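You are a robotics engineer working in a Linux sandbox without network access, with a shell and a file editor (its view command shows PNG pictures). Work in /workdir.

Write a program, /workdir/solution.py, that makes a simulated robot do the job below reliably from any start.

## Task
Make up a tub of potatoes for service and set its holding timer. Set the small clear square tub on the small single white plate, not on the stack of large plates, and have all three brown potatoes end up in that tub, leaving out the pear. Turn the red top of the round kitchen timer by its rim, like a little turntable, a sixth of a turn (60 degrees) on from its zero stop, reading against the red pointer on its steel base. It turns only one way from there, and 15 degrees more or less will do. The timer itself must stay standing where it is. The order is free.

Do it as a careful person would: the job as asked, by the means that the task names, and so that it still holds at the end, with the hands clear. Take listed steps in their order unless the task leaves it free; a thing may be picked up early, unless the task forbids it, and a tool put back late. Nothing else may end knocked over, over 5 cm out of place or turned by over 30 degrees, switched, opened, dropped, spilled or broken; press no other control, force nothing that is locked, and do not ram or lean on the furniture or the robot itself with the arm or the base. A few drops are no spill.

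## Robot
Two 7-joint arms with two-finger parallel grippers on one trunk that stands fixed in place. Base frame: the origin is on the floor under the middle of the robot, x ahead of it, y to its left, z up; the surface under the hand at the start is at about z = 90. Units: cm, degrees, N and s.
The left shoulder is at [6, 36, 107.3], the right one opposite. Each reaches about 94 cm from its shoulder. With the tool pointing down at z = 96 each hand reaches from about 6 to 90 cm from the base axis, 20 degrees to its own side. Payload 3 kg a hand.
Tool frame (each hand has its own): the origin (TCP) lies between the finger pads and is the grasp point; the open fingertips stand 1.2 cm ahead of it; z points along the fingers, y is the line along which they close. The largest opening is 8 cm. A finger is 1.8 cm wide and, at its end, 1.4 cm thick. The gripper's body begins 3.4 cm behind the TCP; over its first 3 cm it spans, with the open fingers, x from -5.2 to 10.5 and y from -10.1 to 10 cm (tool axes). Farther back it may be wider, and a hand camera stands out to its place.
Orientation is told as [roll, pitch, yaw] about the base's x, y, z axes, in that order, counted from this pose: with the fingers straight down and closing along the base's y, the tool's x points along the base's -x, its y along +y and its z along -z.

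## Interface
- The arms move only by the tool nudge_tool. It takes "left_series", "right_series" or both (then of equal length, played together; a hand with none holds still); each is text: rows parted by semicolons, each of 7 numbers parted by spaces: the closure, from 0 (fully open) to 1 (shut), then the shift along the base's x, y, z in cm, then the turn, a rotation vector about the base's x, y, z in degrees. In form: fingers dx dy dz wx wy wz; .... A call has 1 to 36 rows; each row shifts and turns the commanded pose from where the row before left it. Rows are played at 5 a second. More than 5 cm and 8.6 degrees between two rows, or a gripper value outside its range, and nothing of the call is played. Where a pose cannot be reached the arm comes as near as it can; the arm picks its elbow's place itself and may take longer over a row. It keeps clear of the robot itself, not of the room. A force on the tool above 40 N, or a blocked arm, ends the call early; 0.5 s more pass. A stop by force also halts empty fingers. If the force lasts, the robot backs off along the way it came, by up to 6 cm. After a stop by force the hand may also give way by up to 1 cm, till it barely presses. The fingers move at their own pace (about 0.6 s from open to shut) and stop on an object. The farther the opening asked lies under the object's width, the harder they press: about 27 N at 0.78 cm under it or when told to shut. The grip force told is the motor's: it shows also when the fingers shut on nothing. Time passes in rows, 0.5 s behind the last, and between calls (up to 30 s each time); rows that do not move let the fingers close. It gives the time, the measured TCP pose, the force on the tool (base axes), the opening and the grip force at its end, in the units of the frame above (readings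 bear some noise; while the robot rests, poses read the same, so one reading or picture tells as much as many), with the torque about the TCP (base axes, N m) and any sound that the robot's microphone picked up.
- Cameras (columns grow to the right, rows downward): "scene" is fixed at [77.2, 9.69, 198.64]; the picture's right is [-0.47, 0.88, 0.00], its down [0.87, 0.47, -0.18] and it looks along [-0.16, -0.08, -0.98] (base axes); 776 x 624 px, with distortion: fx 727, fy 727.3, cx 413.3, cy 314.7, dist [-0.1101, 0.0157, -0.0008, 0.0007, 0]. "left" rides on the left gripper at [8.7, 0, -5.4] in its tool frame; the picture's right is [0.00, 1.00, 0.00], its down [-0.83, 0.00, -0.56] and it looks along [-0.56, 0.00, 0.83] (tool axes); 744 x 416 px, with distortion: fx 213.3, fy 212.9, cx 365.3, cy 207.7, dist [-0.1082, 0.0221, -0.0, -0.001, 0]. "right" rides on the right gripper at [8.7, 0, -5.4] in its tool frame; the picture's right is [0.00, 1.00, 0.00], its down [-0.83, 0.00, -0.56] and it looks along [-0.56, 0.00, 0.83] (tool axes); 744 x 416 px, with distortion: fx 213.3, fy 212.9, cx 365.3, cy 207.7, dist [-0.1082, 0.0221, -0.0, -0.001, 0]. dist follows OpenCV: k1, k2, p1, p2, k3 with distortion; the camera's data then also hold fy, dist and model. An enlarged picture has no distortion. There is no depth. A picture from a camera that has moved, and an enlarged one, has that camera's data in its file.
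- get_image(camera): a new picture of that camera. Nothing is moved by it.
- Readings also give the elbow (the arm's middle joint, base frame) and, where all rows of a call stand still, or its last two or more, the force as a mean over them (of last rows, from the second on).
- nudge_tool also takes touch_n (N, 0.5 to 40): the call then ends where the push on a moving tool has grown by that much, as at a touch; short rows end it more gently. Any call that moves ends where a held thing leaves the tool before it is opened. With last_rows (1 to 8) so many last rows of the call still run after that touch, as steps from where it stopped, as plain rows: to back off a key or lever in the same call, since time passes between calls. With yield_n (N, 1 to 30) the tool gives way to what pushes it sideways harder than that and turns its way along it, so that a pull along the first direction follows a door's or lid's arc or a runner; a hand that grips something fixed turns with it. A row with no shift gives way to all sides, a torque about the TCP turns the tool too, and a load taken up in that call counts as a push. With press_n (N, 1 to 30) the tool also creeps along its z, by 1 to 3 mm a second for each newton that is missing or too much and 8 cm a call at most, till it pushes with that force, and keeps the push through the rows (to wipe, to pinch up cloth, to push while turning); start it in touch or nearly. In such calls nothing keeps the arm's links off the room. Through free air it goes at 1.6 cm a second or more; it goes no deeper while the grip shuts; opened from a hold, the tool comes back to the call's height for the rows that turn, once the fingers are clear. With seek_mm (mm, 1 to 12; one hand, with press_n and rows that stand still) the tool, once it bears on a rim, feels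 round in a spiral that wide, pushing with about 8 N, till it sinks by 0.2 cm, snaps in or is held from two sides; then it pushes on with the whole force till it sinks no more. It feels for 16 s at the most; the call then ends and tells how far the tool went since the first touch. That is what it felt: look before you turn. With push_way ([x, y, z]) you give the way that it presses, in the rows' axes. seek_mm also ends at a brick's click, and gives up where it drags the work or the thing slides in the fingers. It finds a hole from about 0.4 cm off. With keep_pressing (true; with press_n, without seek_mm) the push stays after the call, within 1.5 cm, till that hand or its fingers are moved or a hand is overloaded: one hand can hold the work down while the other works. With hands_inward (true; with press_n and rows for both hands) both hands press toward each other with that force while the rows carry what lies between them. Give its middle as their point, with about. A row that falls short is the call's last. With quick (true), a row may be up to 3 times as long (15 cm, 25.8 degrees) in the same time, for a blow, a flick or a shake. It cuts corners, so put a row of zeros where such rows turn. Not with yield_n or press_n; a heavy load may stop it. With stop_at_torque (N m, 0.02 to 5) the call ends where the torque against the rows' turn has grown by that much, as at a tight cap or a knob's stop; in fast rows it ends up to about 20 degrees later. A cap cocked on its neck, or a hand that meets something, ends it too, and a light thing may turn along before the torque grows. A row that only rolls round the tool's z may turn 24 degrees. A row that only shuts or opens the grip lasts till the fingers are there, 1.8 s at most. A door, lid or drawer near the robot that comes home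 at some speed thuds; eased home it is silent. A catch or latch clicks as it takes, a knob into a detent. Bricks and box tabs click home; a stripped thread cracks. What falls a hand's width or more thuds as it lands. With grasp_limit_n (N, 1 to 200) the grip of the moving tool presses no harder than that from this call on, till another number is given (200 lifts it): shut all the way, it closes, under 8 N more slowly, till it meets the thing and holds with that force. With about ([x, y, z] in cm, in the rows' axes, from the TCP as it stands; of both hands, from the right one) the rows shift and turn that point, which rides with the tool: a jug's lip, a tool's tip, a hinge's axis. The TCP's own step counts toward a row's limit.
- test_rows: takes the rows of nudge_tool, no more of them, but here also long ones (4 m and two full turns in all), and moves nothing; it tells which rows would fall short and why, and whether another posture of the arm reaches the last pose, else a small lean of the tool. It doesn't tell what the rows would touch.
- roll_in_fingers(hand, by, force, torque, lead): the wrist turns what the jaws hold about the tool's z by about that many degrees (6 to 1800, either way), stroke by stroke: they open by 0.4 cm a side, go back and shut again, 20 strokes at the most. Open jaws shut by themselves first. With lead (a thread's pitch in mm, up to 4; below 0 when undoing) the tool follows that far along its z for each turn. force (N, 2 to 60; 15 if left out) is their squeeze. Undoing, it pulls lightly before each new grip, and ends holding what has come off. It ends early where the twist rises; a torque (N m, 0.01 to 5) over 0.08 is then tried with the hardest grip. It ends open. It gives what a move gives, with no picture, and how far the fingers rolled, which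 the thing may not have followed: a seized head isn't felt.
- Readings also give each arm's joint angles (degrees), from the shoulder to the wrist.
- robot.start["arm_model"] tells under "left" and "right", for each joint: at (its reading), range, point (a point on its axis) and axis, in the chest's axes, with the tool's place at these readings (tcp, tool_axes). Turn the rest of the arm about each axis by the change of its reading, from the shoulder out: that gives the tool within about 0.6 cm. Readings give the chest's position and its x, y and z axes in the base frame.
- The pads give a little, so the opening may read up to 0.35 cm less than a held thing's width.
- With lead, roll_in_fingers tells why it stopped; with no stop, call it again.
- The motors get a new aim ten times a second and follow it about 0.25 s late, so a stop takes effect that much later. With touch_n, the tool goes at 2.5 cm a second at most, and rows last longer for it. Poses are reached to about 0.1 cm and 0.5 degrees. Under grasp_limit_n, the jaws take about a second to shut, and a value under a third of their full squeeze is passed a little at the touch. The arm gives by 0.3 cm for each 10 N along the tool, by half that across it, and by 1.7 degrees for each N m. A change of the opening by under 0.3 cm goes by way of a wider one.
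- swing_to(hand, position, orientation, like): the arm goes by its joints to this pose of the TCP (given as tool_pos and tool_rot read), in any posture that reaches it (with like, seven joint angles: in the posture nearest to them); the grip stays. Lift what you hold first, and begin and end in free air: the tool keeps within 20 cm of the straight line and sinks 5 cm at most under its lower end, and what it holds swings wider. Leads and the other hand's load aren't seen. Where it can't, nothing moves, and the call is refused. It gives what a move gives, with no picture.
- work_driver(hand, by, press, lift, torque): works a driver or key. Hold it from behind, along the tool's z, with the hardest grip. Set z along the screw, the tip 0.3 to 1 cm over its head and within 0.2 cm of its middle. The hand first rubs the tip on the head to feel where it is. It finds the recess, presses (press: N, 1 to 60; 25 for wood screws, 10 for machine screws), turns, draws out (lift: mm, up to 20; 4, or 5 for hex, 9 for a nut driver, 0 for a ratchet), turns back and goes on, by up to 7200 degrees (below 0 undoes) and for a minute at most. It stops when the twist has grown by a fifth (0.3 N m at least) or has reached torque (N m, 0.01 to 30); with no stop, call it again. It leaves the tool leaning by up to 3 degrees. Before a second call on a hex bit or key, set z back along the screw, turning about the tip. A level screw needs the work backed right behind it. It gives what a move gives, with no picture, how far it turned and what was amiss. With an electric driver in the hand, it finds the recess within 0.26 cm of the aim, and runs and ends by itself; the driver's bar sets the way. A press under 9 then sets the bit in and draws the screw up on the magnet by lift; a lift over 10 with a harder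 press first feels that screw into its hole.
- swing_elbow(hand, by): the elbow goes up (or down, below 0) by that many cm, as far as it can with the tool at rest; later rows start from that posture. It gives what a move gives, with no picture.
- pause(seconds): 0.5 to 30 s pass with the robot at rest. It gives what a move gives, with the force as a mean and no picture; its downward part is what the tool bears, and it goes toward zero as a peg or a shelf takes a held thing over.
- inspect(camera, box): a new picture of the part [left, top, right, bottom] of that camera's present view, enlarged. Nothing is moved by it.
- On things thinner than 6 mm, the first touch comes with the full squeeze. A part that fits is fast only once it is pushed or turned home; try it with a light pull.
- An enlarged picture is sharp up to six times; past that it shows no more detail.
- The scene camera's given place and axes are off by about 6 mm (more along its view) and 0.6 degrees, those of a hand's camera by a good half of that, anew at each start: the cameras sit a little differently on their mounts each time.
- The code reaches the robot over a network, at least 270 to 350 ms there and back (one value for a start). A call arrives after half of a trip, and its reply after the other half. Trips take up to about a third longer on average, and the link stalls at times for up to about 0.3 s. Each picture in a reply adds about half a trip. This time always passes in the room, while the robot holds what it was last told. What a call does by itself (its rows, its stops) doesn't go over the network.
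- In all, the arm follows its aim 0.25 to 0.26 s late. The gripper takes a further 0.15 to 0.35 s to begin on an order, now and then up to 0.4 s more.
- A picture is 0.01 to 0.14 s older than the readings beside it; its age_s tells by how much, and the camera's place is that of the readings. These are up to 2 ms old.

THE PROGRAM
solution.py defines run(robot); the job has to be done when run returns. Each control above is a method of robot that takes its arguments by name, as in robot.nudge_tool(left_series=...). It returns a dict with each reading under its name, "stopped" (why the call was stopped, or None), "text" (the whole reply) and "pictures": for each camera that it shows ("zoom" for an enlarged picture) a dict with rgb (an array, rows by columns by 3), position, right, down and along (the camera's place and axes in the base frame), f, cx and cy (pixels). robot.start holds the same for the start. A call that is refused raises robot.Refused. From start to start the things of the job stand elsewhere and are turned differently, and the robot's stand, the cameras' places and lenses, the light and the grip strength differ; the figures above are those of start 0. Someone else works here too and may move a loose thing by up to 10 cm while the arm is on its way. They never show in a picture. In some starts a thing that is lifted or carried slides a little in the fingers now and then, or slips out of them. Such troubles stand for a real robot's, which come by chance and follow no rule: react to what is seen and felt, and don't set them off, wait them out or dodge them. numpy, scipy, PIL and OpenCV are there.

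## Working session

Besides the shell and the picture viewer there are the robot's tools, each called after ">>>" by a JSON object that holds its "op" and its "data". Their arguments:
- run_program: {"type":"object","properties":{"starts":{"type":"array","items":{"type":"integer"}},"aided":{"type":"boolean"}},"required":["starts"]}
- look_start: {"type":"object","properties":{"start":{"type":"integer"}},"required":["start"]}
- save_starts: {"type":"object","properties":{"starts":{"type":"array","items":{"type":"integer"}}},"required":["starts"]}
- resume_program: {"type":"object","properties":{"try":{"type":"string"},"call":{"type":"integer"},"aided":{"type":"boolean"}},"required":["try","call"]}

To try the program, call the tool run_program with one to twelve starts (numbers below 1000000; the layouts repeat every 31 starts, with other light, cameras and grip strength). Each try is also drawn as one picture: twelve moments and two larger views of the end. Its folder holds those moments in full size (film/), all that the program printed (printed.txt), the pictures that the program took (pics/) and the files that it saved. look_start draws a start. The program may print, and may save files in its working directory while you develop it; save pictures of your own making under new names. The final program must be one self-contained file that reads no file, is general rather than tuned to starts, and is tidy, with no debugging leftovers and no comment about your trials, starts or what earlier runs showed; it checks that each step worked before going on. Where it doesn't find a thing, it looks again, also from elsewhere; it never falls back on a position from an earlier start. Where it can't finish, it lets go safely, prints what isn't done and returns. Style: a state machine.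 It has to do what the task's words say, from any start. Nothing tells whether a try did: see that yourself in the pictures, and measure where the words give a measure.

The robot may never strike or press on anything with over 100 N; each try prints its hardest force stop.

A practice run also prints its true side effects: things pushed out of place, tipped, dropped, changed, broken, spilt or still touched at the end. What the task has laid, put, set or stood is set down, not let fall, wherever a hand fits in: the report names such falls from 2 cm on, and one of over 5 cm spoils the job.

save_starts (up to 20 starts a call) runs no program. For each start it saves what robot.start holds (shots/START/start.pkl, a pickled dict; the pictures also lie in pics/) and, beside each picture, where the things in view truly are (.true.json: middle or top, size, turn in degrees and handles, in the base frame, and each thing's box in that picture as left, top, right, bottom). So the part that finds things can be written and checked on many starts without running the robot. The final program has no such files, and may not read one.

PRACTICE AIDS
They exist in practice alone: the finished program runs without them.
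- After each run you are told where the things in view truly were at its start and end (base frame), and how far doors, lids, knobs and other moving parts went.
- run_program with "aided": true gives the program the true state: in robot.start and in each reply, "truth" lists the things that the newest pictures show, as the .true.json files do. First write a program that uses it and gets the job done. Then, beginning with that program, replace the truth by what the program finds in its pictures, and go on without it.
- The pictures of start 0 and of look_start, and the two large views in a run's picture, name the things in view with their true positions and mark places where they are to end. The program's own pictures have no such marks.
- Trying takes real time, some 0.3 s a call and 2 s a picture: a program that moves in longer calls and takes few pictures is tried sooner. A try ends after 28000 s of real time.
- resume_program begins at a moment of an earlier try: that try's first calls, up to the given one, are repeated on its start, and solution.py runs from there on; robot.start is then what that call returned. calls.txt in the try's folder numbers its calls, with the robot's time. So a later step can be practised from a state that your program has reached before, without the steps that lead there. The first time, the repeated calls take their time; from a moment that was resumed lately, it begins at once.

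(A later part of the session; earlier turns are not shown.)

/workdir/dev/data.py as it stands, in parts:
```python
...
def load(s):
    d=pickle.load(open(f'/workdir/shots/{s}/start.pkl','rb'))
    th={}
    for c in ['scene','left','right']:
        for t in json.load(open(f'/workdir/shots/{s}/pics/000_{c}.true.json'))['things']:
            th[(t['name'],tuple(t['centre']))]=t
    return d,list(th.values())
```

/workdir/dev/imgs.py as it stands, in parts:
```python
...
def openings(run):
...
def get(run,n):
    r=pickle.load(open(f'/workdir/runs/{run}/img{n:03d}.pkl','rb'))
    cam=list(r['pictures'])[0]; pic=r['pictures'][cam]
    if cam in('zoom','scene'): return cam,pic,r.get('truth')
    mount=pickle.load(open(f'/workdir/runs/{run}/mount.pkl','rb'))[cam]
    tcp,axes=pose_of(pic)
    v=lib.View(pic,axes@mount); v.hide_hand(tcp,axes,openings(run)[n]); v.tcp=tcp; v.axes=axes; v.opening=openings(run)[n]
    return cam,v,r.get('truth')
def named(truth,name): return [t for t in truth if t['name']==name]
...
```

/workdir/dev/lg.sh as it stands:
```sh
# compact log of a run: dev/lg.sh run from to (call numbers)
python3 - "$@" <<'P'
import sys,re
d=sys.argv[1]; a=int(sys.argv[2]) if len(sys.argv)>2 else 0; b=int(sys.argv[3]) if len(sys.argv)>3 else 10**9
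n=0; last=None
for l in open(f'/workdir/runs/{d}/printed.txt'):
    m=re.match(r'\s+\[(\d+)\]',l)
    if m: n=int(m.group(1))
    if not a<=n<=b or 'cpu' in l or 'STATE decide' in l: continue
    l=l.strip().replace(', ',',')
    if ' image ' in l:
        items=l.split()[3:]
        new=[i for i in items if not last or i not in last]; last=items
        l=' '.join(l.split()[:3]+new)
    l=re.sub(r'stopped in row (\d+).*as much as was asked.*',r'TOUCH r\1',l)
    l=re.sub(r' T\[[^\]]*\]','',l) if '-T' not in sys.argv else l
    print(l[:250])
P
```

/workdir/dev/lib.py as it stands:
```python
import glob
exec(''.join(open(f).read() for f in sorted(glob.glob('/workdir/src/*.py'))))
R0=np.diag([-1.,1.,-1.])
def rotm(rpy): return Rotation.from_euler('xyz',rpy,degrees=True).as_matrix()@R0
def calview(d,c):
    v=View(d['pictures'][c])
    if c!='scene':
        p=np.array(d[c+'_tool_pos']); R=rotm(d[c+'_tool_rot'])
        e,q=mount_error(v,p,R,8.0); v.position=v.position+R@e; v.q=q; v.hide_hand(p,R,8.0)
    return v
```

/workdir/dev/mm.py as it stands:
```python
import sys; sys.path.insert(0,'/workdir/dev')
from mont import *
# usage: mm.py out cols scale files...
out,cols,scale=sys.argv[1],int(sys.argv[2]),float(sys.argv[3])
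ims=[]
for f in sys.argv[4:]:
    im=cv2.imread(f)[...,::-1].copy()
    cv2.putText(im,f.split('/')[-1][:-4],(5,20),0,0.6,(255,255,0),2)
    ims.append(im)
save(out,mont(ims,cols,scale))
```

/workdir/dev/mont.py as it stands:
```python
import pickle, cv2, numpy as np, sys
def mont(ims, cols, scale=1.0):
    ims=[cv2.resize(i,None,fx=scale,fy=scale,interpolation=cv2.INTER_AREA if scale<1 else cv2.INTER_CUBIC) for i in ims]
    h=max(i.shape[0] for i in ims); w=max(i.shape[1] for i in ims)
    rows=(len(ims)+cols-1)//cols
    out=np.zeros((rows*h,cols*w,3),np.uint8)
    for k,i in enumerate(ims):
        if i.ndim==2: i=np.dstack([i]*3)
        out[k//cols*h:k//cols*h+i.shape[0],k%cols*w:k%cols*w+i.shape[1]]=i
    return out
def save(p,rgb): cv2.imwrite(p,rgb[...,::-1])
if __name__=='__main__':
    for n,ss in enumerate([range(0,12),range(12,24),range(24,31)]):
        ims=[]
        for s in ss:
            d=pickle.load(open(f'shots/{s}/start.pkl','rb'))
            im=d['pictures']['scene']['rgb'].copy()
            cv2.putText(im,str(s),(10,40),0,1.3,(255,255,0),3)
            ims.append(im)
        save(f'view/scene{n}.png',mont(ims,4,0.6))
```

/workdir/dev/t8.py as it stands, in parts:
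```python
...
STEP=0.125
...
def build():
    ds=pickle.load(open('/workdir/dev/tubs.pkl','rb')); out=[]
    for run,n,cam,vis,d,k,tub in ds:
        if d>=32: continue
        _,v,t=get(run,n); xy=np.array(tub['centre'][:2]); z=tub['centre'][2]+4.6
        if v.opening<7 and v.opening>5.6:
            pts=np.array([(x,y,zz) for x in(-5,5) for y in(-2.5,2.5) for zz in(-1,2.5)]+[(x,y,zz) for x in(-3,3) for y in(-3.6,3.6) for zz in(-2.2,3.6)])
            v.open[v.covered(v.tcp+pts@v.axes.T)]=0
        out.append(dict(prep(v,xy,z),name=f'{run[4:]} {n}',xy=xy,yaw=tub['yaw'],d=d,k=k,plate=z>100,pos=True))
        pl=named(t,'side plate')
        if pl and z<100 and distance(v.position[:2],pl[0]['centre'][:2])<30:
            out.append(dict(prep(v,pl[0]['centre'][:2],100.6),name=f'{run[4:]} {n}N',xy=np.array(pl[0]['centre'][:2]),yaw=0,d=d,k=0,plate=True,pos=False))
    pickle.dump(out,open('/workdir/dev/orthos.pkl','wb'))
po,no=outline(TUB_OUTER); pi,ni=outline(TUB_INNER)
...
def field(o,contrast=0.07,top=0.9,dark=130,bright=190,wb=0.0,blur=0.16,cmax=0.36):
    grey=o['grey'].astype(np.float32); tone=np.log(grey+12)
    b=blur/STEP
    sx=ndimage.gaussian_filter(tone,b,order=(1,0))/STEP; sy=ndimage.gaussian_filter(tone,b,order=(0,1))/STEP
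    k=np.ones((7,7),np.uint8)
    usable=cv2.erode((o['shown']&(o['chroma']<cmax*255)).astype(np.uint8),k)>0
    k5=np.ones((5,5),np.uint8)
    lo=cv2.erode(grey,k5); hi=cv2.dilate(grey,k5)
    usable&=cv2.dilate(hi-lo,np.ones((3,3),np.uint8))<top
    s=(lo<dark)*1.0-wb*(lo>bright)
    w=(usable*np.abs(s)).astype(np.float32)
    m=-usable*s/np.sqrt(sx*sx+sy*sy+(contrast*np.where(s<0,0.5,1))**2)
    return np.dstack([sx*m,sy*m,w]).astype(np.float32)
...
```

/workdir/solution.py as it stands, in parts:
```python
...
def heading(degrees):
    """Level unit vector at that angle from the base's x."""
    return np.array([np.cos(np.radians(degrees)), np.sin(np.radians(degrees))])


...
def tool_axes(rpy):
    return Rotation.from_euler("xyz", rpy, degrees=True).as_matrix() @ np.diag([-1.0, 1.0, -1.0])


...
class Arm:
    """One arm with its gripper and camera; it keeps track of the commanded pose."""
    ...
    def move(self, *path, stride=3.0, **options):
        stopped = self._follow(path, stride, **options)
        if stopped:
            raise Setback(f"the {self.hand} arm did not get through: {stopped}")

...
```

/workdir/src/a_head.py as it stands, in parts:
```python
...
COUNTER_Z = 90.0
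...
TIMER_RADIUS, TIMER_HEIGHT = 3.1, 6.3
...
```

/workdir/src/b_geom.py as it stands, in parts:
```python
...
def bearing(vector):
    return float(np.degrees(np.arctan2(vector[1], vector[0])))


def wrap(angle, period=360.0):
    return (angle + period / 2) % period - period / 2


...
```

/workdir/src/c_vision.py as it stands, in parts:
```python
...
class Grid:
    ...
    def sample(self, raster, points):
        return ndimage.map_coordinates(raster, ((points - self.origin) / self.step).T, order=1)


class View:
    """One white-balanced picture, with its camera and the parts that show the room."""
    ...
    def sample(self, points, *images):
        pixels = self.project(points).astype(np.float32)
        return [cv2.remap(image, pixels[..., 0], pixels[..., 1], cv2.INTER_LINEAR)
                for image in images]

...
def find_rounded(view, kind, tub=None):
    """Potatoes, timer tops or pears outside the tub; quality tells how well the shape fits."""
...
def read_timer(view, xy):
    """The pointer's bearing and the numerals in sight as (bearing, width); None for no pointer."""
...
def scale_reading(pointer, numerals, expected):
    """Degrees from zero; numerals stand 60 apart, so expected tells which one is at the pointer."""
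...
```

```bash
cd /workdir && sed -i 's/m=-usable\*s/m=-s*usable/' dev/t8.py; time python3 dev/t8.py "[dict(top=255),dict(top=70),dict(top=50),dict(top=60,dark=160),dict(top=60,dark=160,wb=1)]"
```

```text
0.5 {'top': 255} 
    ctr n17 e[0.18 0.35 0.38] bad0/0 q[0.7  0.83 0.88] | pl-near n28 e[0.14 0.9  1.01] bad1/5 q[0.48 0.6  0.67] | pl-far n39 e[0.3  1.47 4.7 ] bad6/7 q[0.32 0.62 0.71] | neg [0.38 0.56]
0.5 {'top': 70} 
    ctr n17 e[0.18 0.37 0.38] bad0/0 q[0.68 0.86 0.9 ] | pl-near n28 e[0.13 0.32 3.3 ] bad2/2 q[0.43 0.5  0.62] | pl-far n39 e[0.25 0.91 4.92] bad2/5 q[0.29 0.63 0.72] | neg [0.37 0.56]
0.5 {'top': 50} 
    ctr n17 e[0.18 0.38 0.38] bad0/0 q[0.62 0.86 0.9 ] | pl-near n28 e[0.18 0.49 3.39] bad2/2 q[0.35 0.43 0.59] | pl-far n39 e[0.27 0.92 4.08] bad1/7 q[0.28 0.58 0.67] | neg [0.38 0.56]
0.5 {'top': 60, 'dark': 160} 
    ctr n17 e[0.2  0.79 1.91] bad2/0 q[0.65 0.82 0.88] | pl-near n28 e[0.14 0.24 2.98] bad1/0 q[0.53 0.62 0.68] | pl-far n39 e[0.2  1.29 3.17] bad5/14 q[0.37 0.52 0.66] | neg [0.36 0.64]
0.5 {'top': 60, 'dark': 160, 'wb': 1} 
    ctr n17 e[0.2  0.79 1.91] bad2/0 q[0.64 0.71 0.81] | pl-near n28 e[0.15 0.31 3.97] bad2/2 q[0.48 0.61 0.67] | pl-far n39 e[0.25 0.93 2.75] bad3/2 q[0.42 0.53 0.66] | neg [0.32 0.45]
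real	1m35.566s
user	1m33.069s
sys	0m0.370s
```

```bash
cd /workdir && cp solution.py /tmp/sol_v1.py && cat src/*.py > solution.py && cat >> solution.py <<'EOF'
import pickle
def run(robot):
    rep=robot.pause(seconds=0.5)
    r=dict(rep)
    arm=Arm(robot,'right',r)
    print(r['left_joint angles'],r['right_joint angles'])
    rep=robot.get_image(camera='right')
    tub=[t for t in rep['truth'] if t['name']=='clear tub'][0]
    xy=np.array(tub['centre'][:2]); n=0
    for pitch,off,h,yaw in [(0,-5,14,0),(15,-2,14,0),(25,0,14,0),(25,0,20,0),(20,-1,17,0),(20,-1,17,-45)]:
        cam=np.r_[xy+off*heading(yaw),101.2+h]
        axes=tool_axes((0,pitch,yaw))
        tcp=cam-axes@(8.7,0,-5.4)
        print(tcp)
        arm.move(np.r_[tcp,0,pitch,yaw])
        rep=robot.get_image(camera='right'); n+=1
        pickle.dump(dict(rep),open(f'ex{n}.pkl','wb'))
EOF
```

```text
(no output)
```

>>> {"op": "resume_program", "data": {"try": "007_start22", "call": 330, "aided": true}}

```text
start 22: the program crashed; ended at 920 s after 7 calls; force stops 0; side effects: none; picture: runs/008_start22/film.png
truly, at the start (base frame, cm): clear tub middle [76.0, -12.0, 95.0], turned 180.0 degrees; side plate middle [74.0, -31.0, 91.0], turned 180.0 degrees; potato middle [80.6, 5.3, 92.6], turned -176.0 degrees; potato middle [68.0, 20.0, 92.6], turned 180.0 degrees; potato middle [82.0, 22.0, 92.6], turned 180.0 degrees; dial middle [70.4, 10.2, 94.8], turned to 0.0 degrees (shut 0.0, open 355.0); pear middle [70.0, 32.0, 94.9], turned 180.0 degrees; kitchen timer middle [70.4, 10.2, 91.7], turned 103.0 degrees
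truly, at the end (base frame, cm): clear tub middle [73.9, -31.4, 96.2], turned 180.0 degrees; side plate middle [74.0, -31.1, 91.0], turned 180.0 degrees; potato middle [75.8, -27.9, 94.9], turned -21.0 degrees; potato middle [68.0, 20.0, 92.6], turned 180.0 degrees; potato middle [73.4, -33.6, 94.3], turned 148.0 degrees; dial middle [70.4, 10.2, 94.8], turned to 0.0 degrees (shut 0.0, open 355.0); washing up bowl middle [104.0, -24.0, 97.5], turned -90.0 degrees; pear middle [70.0, 32.0, 94.9], turned 180.0 degrees; drying cloth middle [78.9, -58.1, 90.3]; kitchen timer middle [70.4, 10.2, 91.7], turned 103.0 degrees; dishwasher tablet middle [110.0, -57.3, 91.5], turned 180.0 degrees
truly, parts that move: dial turns from 0 (shut) to 355 (open) degrees: 0 at the start, 0 to 0 on the way, 0 at the end; left clean ware counter sliding door slides from 0 (shut) to 590 (open) mm: 0 at the start, 0 to 0 on the way, 0 at the end
[64.8, -9.6, -46.0, 107.0, -6.5, 79.6, 20.4] [21.6, -5.5, -3.8, 107.0, -0.5, 78.2, 18.2]
[ 77.6 -31.4 109.8]
[ 78.90593185 -31.4        107.73227485]
[ 79.50273913 -31.4        106.62915907]
Traceback (most recent call last):
  File "solution.py", line 1171, in run
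    arm.move(np.r_[tcp,0,pitch,yaw])
    ~~~~~~~~^^^^^^^^^^^^^^^^^^^^^^^^
  File "solution.py", line 717, in move
    raise Setback(f"the {self.hand} arm did not get through: {stopped}")
<run_path>.Setback: the right arm did not get through: it fell short
```

```bash
cd /workdir && tail -5 runs/008_start22/calls.txt; python3 dev/mm.py view/a.png 2 0.9 runs/008_start22/pics/*_right.png; ls runs/008_start22/pics runs/008_start22/film
```

```text
333 916.4 s nudge_tool
334 916.7 s get_image
335 918.6 s nudge_tool
336 918.9 s get_image
337 920.1 s nudge_tool
runs/008_start22/film:
00_0s.png
01_27s.png
02_58s.png
03_108s.png
04_151s.png
05_200s.png
06_257s.png
07_332s.png
08_422s.png
09_600s.png
10_747s.png
11_920s.png

runs/008_start22/pics:
380_right.json
380_right.png
382_right.json
382_right.png
384_right.json
384_right.png
```

View /workdir/runs/008_start22/film.png

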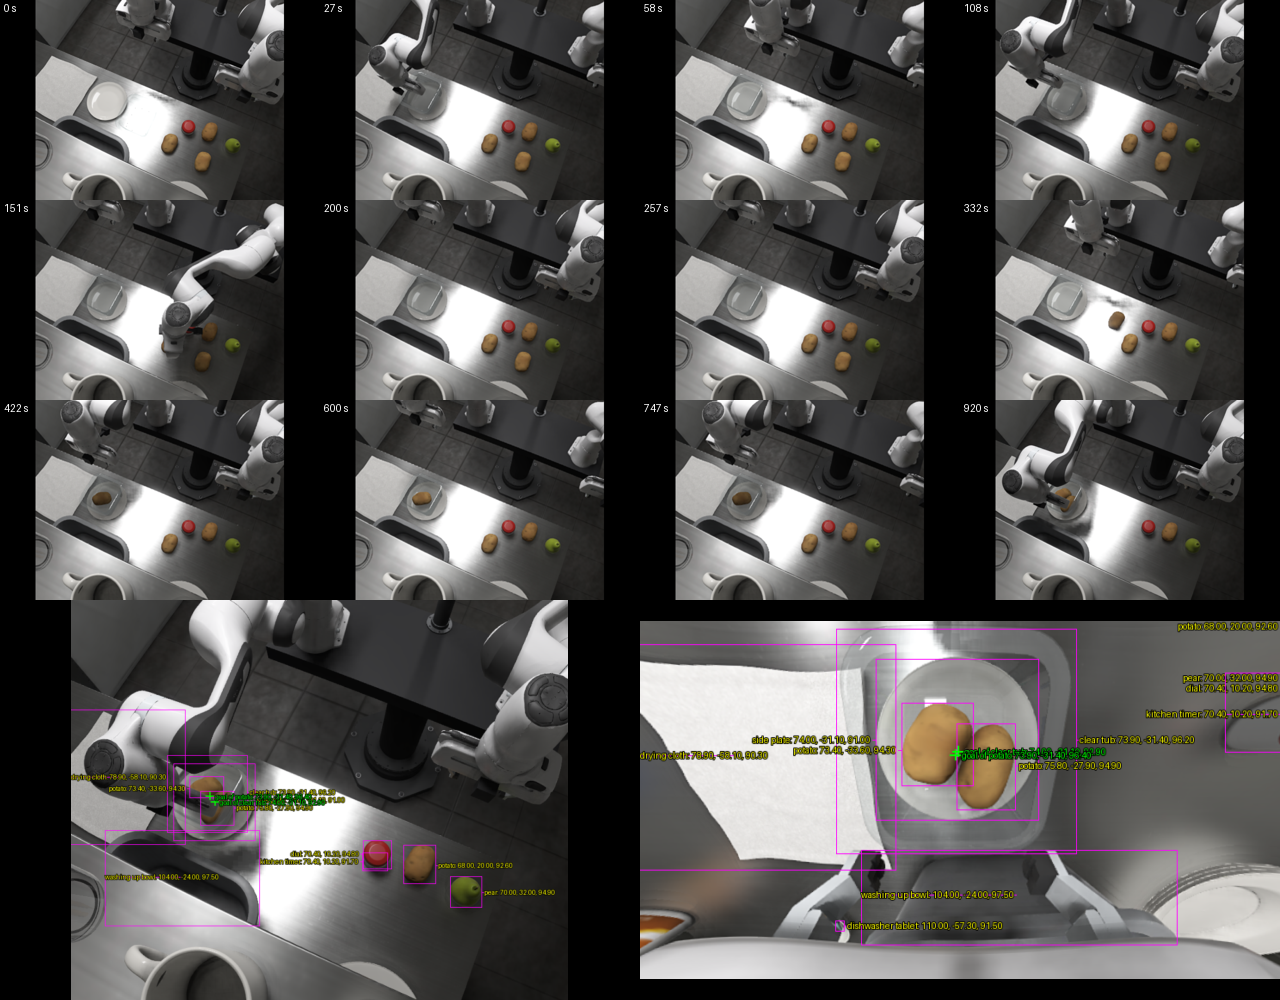

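```bash
cd /workdir && cp /tmp/sol_v1.py solution.py; cat > dev/t6.py <<'EOF'
import sys; sys.path.insert(0,'/workdir/dev')
from imgs import *; import cv2
from mont import mont,save
ims=[]
for run,n in [('007_start2',145),('007_start2',153),('007_start2',157),('007_start2',186)]:
    cam,pic,t=get(run,n); ims.append(pic['rgb']); print(pic['rgb'].shape)
save('/workdir/view/a.png',mont(ims,4,0.55))
EOF
python3 dev/t6.py
```

```text
(417, 744, 3)
(417, 744, 3)
(417, 744, 3)
(417, 744, 3)
```

View /workdir/view/a.png

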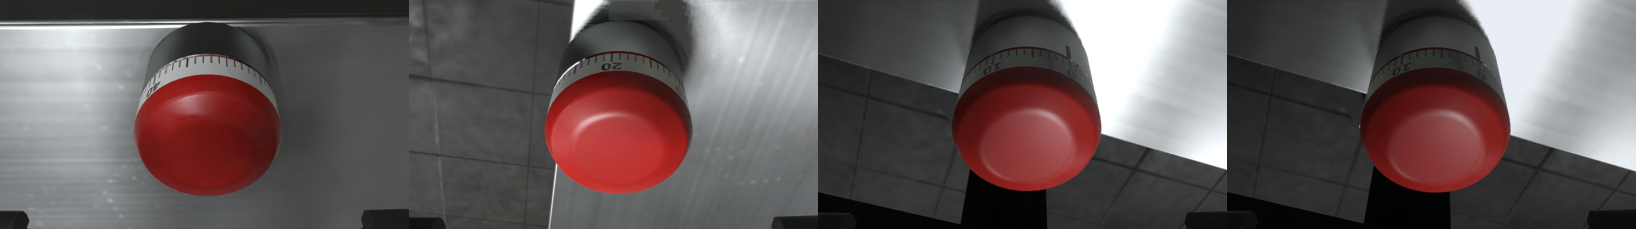

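```bash
cd /workdir && cat > dev/t10.py <<'EOF'
import sys; sys.path.insert(0,'/workdir/dev')
from imgs import *; import cv2
from lib import *
from mont import mont,save
def zooms(runs=None):
    for run in runs or sorted(os.listdir('/workdir/runs')):
        if not os.path.exists(f'/workdir/runs/{run}/mount.pkl'): continue
        ops=openings(run); seen=set()
        for f in sorted(glob.glob(f'/workdir/runs/{run}/img*.pkl')):
            n=int(f[-7:-4])
            if n in ops or n-1 not in ops: continue
            cam,pic,t=get(run,n)
            if cam!='zoom': continue
            c,v,t=get(run,n-1)
            if not t: continue
            dial=named(t,'dial')[0]; tm=named(t,'kitchen timer')
            key=(round(bearing(v.axes[:2,0])/10),round(dial['now']/3))
            if key in seen: continue
            seen.add(key)
            mount=pickle.load(open(f'/workdir/runs/{run}/mount.pkl','rb'))[c]
            timer=max(find_rounded(v,'timer'),key=lambda k:k.quality)
            yield run,n,View(pic,v.axes@mount),timer.xy,dial['now'],tm[0]['yaw']-90 if tm else np.nan
if __name__=='__main__':
    ims=[]
    for run,n,z,xy,now,ptr in zooms(sys.argv[1:]):
        facing=bearing(z.position[:2]-xy); off=wrap(ptr-facing)
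        seen=read_timer(z,xy); rd=seen and scale_reading(*seen,now)
        print(run,n,'off %.0f'%off,'true',now,'read',rd and round(rd,1),'ptr err',seen and round(wrap(seen[0]-ptr),1))
        if abs(off)<58:
            ang=np.arange(-58,58,0.25); ring=xy+TIMER_RADIUS*heading(facing+ang).T
            pts=np.dstack([*np.broadcast_arrays(*ring.T,COUNTER_Z+np.arange(6,2,-0.02)[:,None])])
            s=z.sample(pts,z.rgb)[0]; s=np.clip(s*200/np.percentile(s[60:],90),0,255).astype(np.uint8)
            cv2.putText(s,f'{run[4:]} {n}',(5,20),0,0.6,(255,255,0),1); ims.append(s)
    save('/workdir/view/a.png',mont(ims,4,0.8))
EOF
python3 dev/t10.py
```

```text
006_start0 127 off -164 true 0.0 read None ptr err None
006_start0 131 off 138 true 0.0 read None ptr err None
006_start0 135 off -87 true 0.0 read None ptr err None
006_start0 139 off -5 true 0.0 read 0.2 ptr err -2.1
006_start0 152 off 1 true 59.1 read 59.0 ptr err -1.4
007_start1 405 off 1 true 0.0 read 0.2 ptr err -0.9
007_start1 418 off -4 true 55.0 read 55.0 ptr err -2.0
007_start1 430 off 1 true 58.9 read 58.9 ptr err -0.7
007_start2 145 off 166 true 0.0 read None ptr err None
007_start2 149 off 108 true 0.0 read None ptr err None
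007_start2 153 off -113 true 0.0 read None ptr err None
007_start2 157 off -32 true 0.0 read None ptr err None
007_start2 232 off 166 true 0.0 read None ptr err None
007_start3 130 off -103 true 0.0 read None ptr err None
007_start3 134 off -163 true 0.0 read None ptr err None
007_start3 138 off -24 true 0.0 read 0.0 ptr err -2.4
007_start3 151 off -5 true 53.2 read 53.0 ptr err -2.3
007_start3 164 off 1 true 59.0 read 58.8 ptr err -2.2
007_start5 127 off -174 true 0.0 read None ptr err None
007_start5 131 off 126 true 0.0 read None ptr err None
007_start5 135 off -94 true 0.0 read None ptr err None
007_start5 139 off -14 true 0.0 read 0.1 ptr err -3.1
007_start5 152 off -2 true 58.4 read 58.2 ptr err -2.3
007_start6 130 off -109 true 0.0 read None ptr err None
007_start6 134 off -167 true 0.0 read None ptr err None
007_start6 138 off -30 true 0.0 read 0.2 ptr err -1.9
007_start6 151 off -8 true 50.7 read 50.9 ptr err -1.1
007_start6 164 off -0 true 58.8 read 58.8 ptr err -0.6
```

View /workdir/view/a.png

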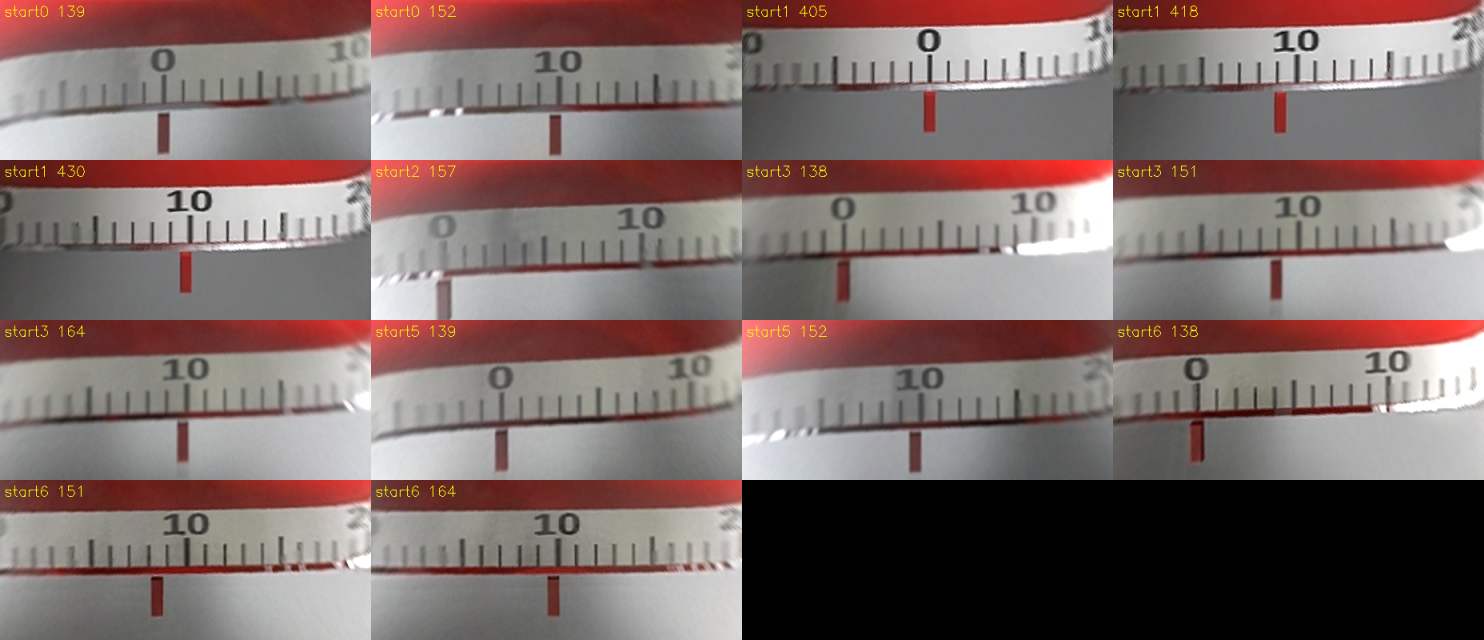

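```bash
cd /workdir && for d in 006_start0 007_start2 007_start3 007_start5 007_start6; do echo == $d; dev/lg.sh $d 0 999 | awk '/^STATE load_potato/{c=0;p=1} /^STATE (grasp|read)/{p=0} p' | grep -E "TOUCH|touch_n|image right" | cut -c1-170; grep -B1 -A1 press_n runs/$d/printed.txt | cut -c1-150; done
```

```text
== 006_start0
[50] image right potato[69.5,-26.1,106.3]y140.0t0
[52] t132.2 r [70.78,-24.65,97.88] [0.2,0.1,-48.1] F[-0.4,-0.1,-1.0] w6.56 {'touch_n': 2.5} TOUCH r19
[58] image right tub[69.3,-25.6,96.2]y-3.0t2 plate[69.1,-26.0,91.0]y-179.0t0 potato[71.0,-24.6,94.3]y138.0t2
[82] image right potato[69.3,-26.0,106.1]y126.0t0
[84] t214.3 r [67.61,-27.12,98.49] [-0.3,-0.1,-48.5] F[0.1,0.2,-0.8] w6.29 {'touch_n': 2.5} TOUCH r18
[90] image right tub[69.2,-25.7,96.2]y-3.0t1 plate[69.0,-26.0,91.0]y-179.0t0 potato[71.3,-24.1,94.3]y139.0t7 potato[66.7,-28.2,94.4]y149.0t36
[114] image right potato[68.9,-26.2,106.2]y140.0t0
[116] t293.0 r [69.69,-25.09,99.73] [0.1,0.2,-48.0] F[1.0,-0.2,0.3] w6.24 {'touch_n': 2.5} TOUCH r16
[122] image right potato[71.5,-24.1,94.3]y140.0t8 potato[69.2,-25.2,98.7]y150.0t14 potato[66.8,-28.2,94.4]y147.0t33
   [145] t351.1 l [57.0, 11.99, 95.37] [0.1, -0.4, -80.1] F[0.0, 1.0, 0.0] T[0.03, -0.02, 0.0] w6.12 {'grasp_limit_n': 20}  
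   [146] t355.6 l [57.07, 11.91, 95.37] [0.2, -0.4, -141.5] F[1.3, -1.8, 4.1] T[0.07, 0.14, 0.0] w6.12 {'press_n': 5}  
   [147] t357.7 l [57.06, 11.9, 95.38] [0.2, -0.4, -141.5] F[0.1, 0.4, -0.3] T[0.01, 0.0, 0.0] w8.01   
== 007_start2
[47] image right potato[69.0,-25.7,106.2]y-122.0t1
[49] t119.9 r [66.9,-24.42,97.99] [0.2,-0.3,50.1] F[0.3,-1.4,-0.3] w6.54 {'touch_n': 2.5} TOUCH r19
[55] image right tub[68.4,-25.2,96.2]y-178.0t2 plate[68.8,-25.7,91.0]y-179.0t0 potato[66.9,-23.7,94.3]y-121.0t6
[79] image right potato[68.7,-25.0,106.3]y-135.0t2
[80] t200.7 r [68.67,-25.15,99.54] [0.1,0.2,50.1] F[0.4,0.4,-0.3] w6.29 {'touch_n': 2.5} TOUCH r18
[85] image right tub[68.5,-25.4,96.2]y-178.0t3 potato[67.2,-23.9,94.3]y-120.0t3 potato[72.0,-27.1,94.5]y-115.0t83
[89] image right
[93] image right
[126] image right potato[69.4,-24.7,106.2]y-122.0t0
[127] t312.0 r [68.54,-25.58,99.51] [-0.3,0.1,49.6] F[0.3,-0.6,-0.5] w6.07 {'touch_n': 2.5} TOUCH r18
[132] image right tub[68.5,-25.3,96.2]y-178.0t3 potato[67.0,-23.8,94.3]y-120.0t3 potato[69.3,-24.8,98.8]y-119.0t6
[136] image right
[140] image right
== 007_start3
[47] image right potato[68.9,-26.9,106.0]y-42.0t4
[49] t116.1 r [69.99,-24.87,97.98] [0.1,0.3,-47.9] F[0.5,0.0,-1.8] w6.36 {'touch_n': 2.5}
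[55] image right potato[70.1,-24.8,94.2]y-44.0t0
[79] image right potato[69.3,-26.8,106.3]y128.0t2
[81] t196.9 r [66.82,-27.57,98.34] [0.3,0.2,-48.1] F[-0.5,0.7,-1.6] w6.21 {'touch_n': 2.5} TOUCH r19
[87] image right tub[68.5,-26.6,96.2]y177.0t2 plate[68.9,-26.3,91.0]y178.0t0 potato[71.0,-25.0,94.1]y-42.0t6 potato[66.6,-28.8,94.6]y140.0t44
[111] image right potato[68.1,-28.2,106.0]y138.0t2
[112] t277.0 r [68.2,-28.03,101.21] [0.2,-0.4,-48.0] F[0.7,0.1,0.5] w6.18 {'touch_n': 2.5} TOUCH r14
[117] image right potato[70.9,-24.9,94.1]y-41.0t6 potato[68.9,-26.1,99.2]y128.0t49 potato[66.5,-28.8,94.6]y140.0t45
[121] image right
[125] image right
   [144] t347.2 l [59.34, 8.27, 95.24] [0.1, -0.4, -49.9] F[0.2, 0.2, 0.7] T[-0.02, 0.03, 0.03] w6.16 {'grasp_limit_n': 20}  
   [145] t351.7 l [59.42, 8.19, 95.27] [0.5, -0.4, -111.8] F[1.2, -2.0, 4.7] T[-0.01, 0.12, 0.03] w6.16 {'press_n': 5}  
   [146] t353.8 l [59.42, 8.19, 95.27] [0.4, -0.3, -111.9] F[-0.6, -0.5, -0.4] T[0.02, 0.0, 0.01] w7.99   
--
   [157] t371.5 l [59.32, 8.09, 95.05] [0.4, -0.1, -79.9] F[0.1, -0.5, 0.3] T[-0.02, -0.03, 0.03] w6.14 {'grasp_limit_n': 20}  
   [158] t373.1 l [59.33, 8.09, 95.05] [0.5, -0.2, -88.8] F[1.0, -1.8, 3.2] T[0.01, 0.02, 0.04] w6.14 {'press_n': 5}  
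   [159] t374.6 l [59.34, 8.11, 94.8] [0.5, -0.1, -88.8] F[-0.1, 0.4, 0.1] T[-0.01, 0.01, -0.01] w8.0   
== 007_start5
[50] image right potato[69.3,-20.5,106.2]y-124.0t0
[52] t127.9 r [67.52,-19.65,97.89] [0.3,0.0,48.1] F[0.5,-1.1,-1.1] w6.54 {'touch_n': 2.5}
[58] image right tub[68.9,-20.8,96.2]y-179.0t0 potato[67.7,-19.1,94.2]y-125.0t0
[82] image right potato[69.3,-20.7,106.3]y-123.0t1
[84] t208.0 r [70.46,-22.1,98.81] [0.4,-0.1,47.7] F[0.1,-0.1,-0.7] w6.27 {'touch_n': 2.5} TOUCH r18
[90] image right tub[68.9,-20.9,96.2]y-179.0t1 potato[67.3,-19.0,94.2]y-129.0t1 potato[71.8,-23.0,94.6]y-133.0t59
[114] image right potato[69.1,-20.6,106.2]y-137.0t1
[116] t284.9 r [68.05,-20.08,99.94] [-0.5,0.1,48.6] F[-0.3,-0.1,-1.1] w6.3 {'touch_n': 2.5} TOUCH r16
[122] image right tub[68.9,-20.9,96.2]y-179.0t0 potato[67.0,-19.0,94.2]y-131.0t8 potato[71.7,-22.9,94.5]y-132.0t52 potato[68.1,-20.3,98.9]y-135.0t15
   [145] t341.5 l [61.53, 17.24, 95.37] [-0.1, 0.1, -79.3] F[-0.4, 0.0, 0.1] T[0.03, 0.02, -0.01] w6.11 {'grasp_limit_n': 20}  
   [146] t346.0 l [61.61, 17.15, 95.38] [0.0, 0.2, -141.2] F[0.3, -1.4, 4.9] T[0.04, 0.05, -0.05] w6.11 {'press_n': 5}  
   [147] t348.0 l [61.61, 17.14, 95.38] [-0.1, 0.2, -141.2] F[0.1, 0.8, -0.7] T[0.03, -0.01, -0.02] w8.02   
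== 007_start6
[47] image right potato[73.7,-26.2,106.2]y-41.0t0
[49] t118.4 r [75.04,-24.57,97.86] [0.1,-0.3,-48.8] F[0.3,0.4,-0.7] w6.49 {'touch_n': 2.5}
[55] image right plate[74.0,-26.1,91.0]y180.0t0 potato[75.1,-24.6,94.2]y-43.0t1
[79] image right potato[73.9,-26.4,106.3]y127.0t1
[81] t203.6 r [71.93,-27.48,98.35] [0.2,-0.5,-48.9] F[-1.1,1.0,-0.2] w6.26 {'touch_n': 2.5} TOUCH r19
[87] image right tub[73.5,-26.5,96.2]y178.0t2 plate[73.9,-26.2,91.0]y179.0t0 potato[75.6,-24.7,94.2]y-42.0t5 potato[71.1,-28.5,94.6]y139.0t33
[111] image right potato[72.7,-27.2,106.2]y-45.0t4
[112] t291.7 r [73.28,-28.04,100.75] [0.1,0.0,-49.2] F[-0.1,0.7,-0.5] w5.98 {'touch_n': 2.5} TOUCH r15
[117] image right tub[73.5,-26.4,96.2]y178.0t2 potato[75.7,-24.7,94.1]y-41.0t5 potato[73.7,-25.6,98.7]y-46.0t28 potato[71.1,-28.5,94.5]y138.0t25
[121] image right
[125] image right
   [144] t361.8 l [68.4, 10.01, 95.46] [0.0, -0.2, -49.8] F[-0.6, -0.6, 0.0] T[0.01, -0.02, -0.01] w6.1 {'grasp_limit_n': 20}  
   [145] t366.3 l [68.42, 9.94, 95.46] [0.2, -0.2, -111.4] F[-0.4, -0.6, 6.3] T[-0.02, 0.07, -0.01] w6.1 {'press_n': 5}  
   [146] t368.4 l [68.41, 9.93, 95.46] [0.1, -0.1, -111.3] F[-0.2, 0.0, -0.6] T[0.0, 0.01, 0.02] w8.0   
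--
   [157] t387.1 l [68.04, 9.84, 95.3] [-0.3, -0.2, -79.7] F[0.3, -0.2, -0.1] T[0.01, -0.01, 0.02] w6.13 {'grasp_limit_n': 20}  
   [158] t388.8 l [68.07, 9.83, 95.3] [-0.2, -0.3, -90.6] F[1.5, 0.3, 4.4] T[0.01, 0.09, 0.03] w6.13 {'press_n': 5}  
   [159] t390.9 l [68.06, 9.84, 95.3] [-0.3, -0.2, -90.6] F[0.3, 0.9, -1.5] T[0.0, -0.01, -0.02] w8.0   
```

```bash
cd /workdir && python3 - <<'E'
import re
s=open('dev/t8.py').read()
s=s.replace("    b=blur/STEP\n","    b=blur/STEP\n    if dark<10: m0=o['med']; dark*=m0; bright=dark*1.4; top*=m0\n")
open('dev/t8.py','w').write(s)
import pickle,numpy as np
print(np.percentile([o['med'] for o in pickle.load(open('dev/orthos.pkl','rb'))],[0,10,50,90,100]))
E
(python3 dev/t8.py "[dict(top=0.8,dark=1.5),dict(top=0.8,dark=1.8),dict(top=0.8,dark=2.1),dict(top=1.1,dark=1.8)]" > /tmp/o1 &); python3 dev/t8.py "[dict(top=65,dark=145),dict(top=0.8,dark=1.8,wb=0.7),dict(top=0.8,dark=1.8,blur=0.22),dict(top=65,dark=145,verbose=True)]"; sleep 3; cat /tmp/o1
```

```text
[ 63.70853043  68.60368729  83.40775299 101.34111481 113.67020416]
0.5 {'top': 65, 'dark': 145} 
    ctr n17 e[0.18 0.39 1.35] bad1/0 q[0.65 0.86 0.89] | pl-near n28 e[0.14 0.29 2.96] bad2/2 q[0.48 0.6  0.68] | pl-far n39 e[0.25 1.27 6.16] bad7/7 q[0.38 0.61 0.69] | neg [0.37 0.62]
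0.5 {'top': 0.8, 'dark': 1.8, 'wb': 0.7} 
    ctr n17 e[0.21 0.53 0.97] bad0/0 q[0.71 0.81 0.83] | pl-near n28 e[0.15 0.29 0.44] bad0/0 q[0.6  0.66 0.69] | pl-far n39 e[0.26 0.8  0.97] bad0/1 q[0.45 0.64 0.69] | neg [0.38 0.5 ]
0.5 {'top': 0.8, 'dark': 1.8, 'blur': 0.22} 
    ctr n17 e[0.21 0.37 0.44] bad0/0 q[0.7  0.8  0.86] | pl-near n28 e[0.17 0.32 3.14] bad1/0 q[0.57 0.64 0.68] | pl-far n39 e[0.22 0.85 4.92] bad2/3 q[0.35 0.59 0.66] | neg [0.36 0.56]
start1 19 25 0 [ 1.35  0.1   0.65 25.    0.    1.  ]
start1 55 11 0 [ 2.96  6.75  0.49 11.    1.    1.  ]
start2 93 27 2 [ 3.21 29.98  0.38 27.    1.    1.  ]
start2 140 27 3 [ 4.83  3.1   0.44 27.    1.    1.  ]
start22 23 28 0 [ 6.16  5.25  0.39 28.    1.    1.  ]
start22 133 7 1 [ 1.39 89.65  0.53  7.    1.    1.  ]
start22 139 28 1 [ 1.12 88.32  0.4  28.    1.    1.  ]
start22 325 7 2 [0.13 1.68 0.48 7.   1.   1.  ]
start22 331 28 2 [ 0.3   2.    0.43 28.    1.    1.  ]
start3 125 28 3 [ 1.42 88.05  0.48 28.    1.    1.  ]
start6 23 26 0 [ 0.8   1.22  0.64 26.    1.    1.  ]
start6 38 26 0 [ 1.    1.57  0.61 26.    1.    1.  ]
start6 55 26 1 [ 0.94 88.78  0.7  26.    1.    1.  ]
start6 87 26 2 [ 0.82 88.88  0.65 26.    1.    1.  ]
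start6 117 26 3 [ 0.92 89.75  0.64 26.    1.    1.  ]
start6 125 30 3 [ 1.23 89.75  0.44 30.    1.    1.  ]
0.5 {'top': 65, 'dark': 145} 
    ctr n17 e[0.18 0.39 1.35] bad1/0 q[0.65 0.86 0.89] | pl-near n28 e[0.14 0.29 2.96] bad2/2 q[0.48 0.6  0.68] | pl-far n39 e[0.25 1.27 6.16] bad7/7 q[0.38 0.61 0.69] | neg [0.37 0.62]
0.5 {'top': 0.8, 'dark': 1.5} 
    ctr n17 e[ 0.2  11.66 14.12] bad3/3 q[0.32 0.86 0.89] | pl-near n28 e[0.14 0.22 3.3 ] bad2/2 q[0.45 0.57 0.72] | pl-far n39 e[0.3  0.63 4.13] bad2/4 q[0.26 0.47 0.72] | neg [0.38 0.61]
0.5 {'top': 0.8, 'dark': 1.8} 
    ctr n17 e[0.2  0.38 0.4 ] bad0/0 q[0.71 0.83 0.87] | pl-near n28 e[0.15 0.29 0.44] bad0/0 q[0.6  0.66 0.69] | pl-far n39 e[0.25 0.99 4.92] bad4/6 q[0.36 0.59 0.69] | neg [0.38 0.6 ]
0.5 {'top': 0.8, 'dark': 2.1} 
    ctr n17 e[0.21 0.4  0.44] bad0/0 q[0.74 0.77 0.85] | pl-near n28 e[0.13 0.29 0.45] bad0/0 q[0.57 0.62 0.68] | pl-far n39 e[0.27 0.97 1.83] bad4/7 q[0.37 0.54 0.65] | neg [0.36 0.59]
0.5 {'top': 1.1, 'dark': 1.8} 
    ctr n17 e[0.18 0.38 0.4 ] bad0/0 q[0.73 0.81 0.87] | pl-near n28 e[0.13 0.25 0.44] bad0/0 q[0.49 0.63 0.74] | pl-far n39 e[0.25 0.96 3.75] bad3/4 q[0.38 0.61 0.69] | neg [0.37 0.64]
```

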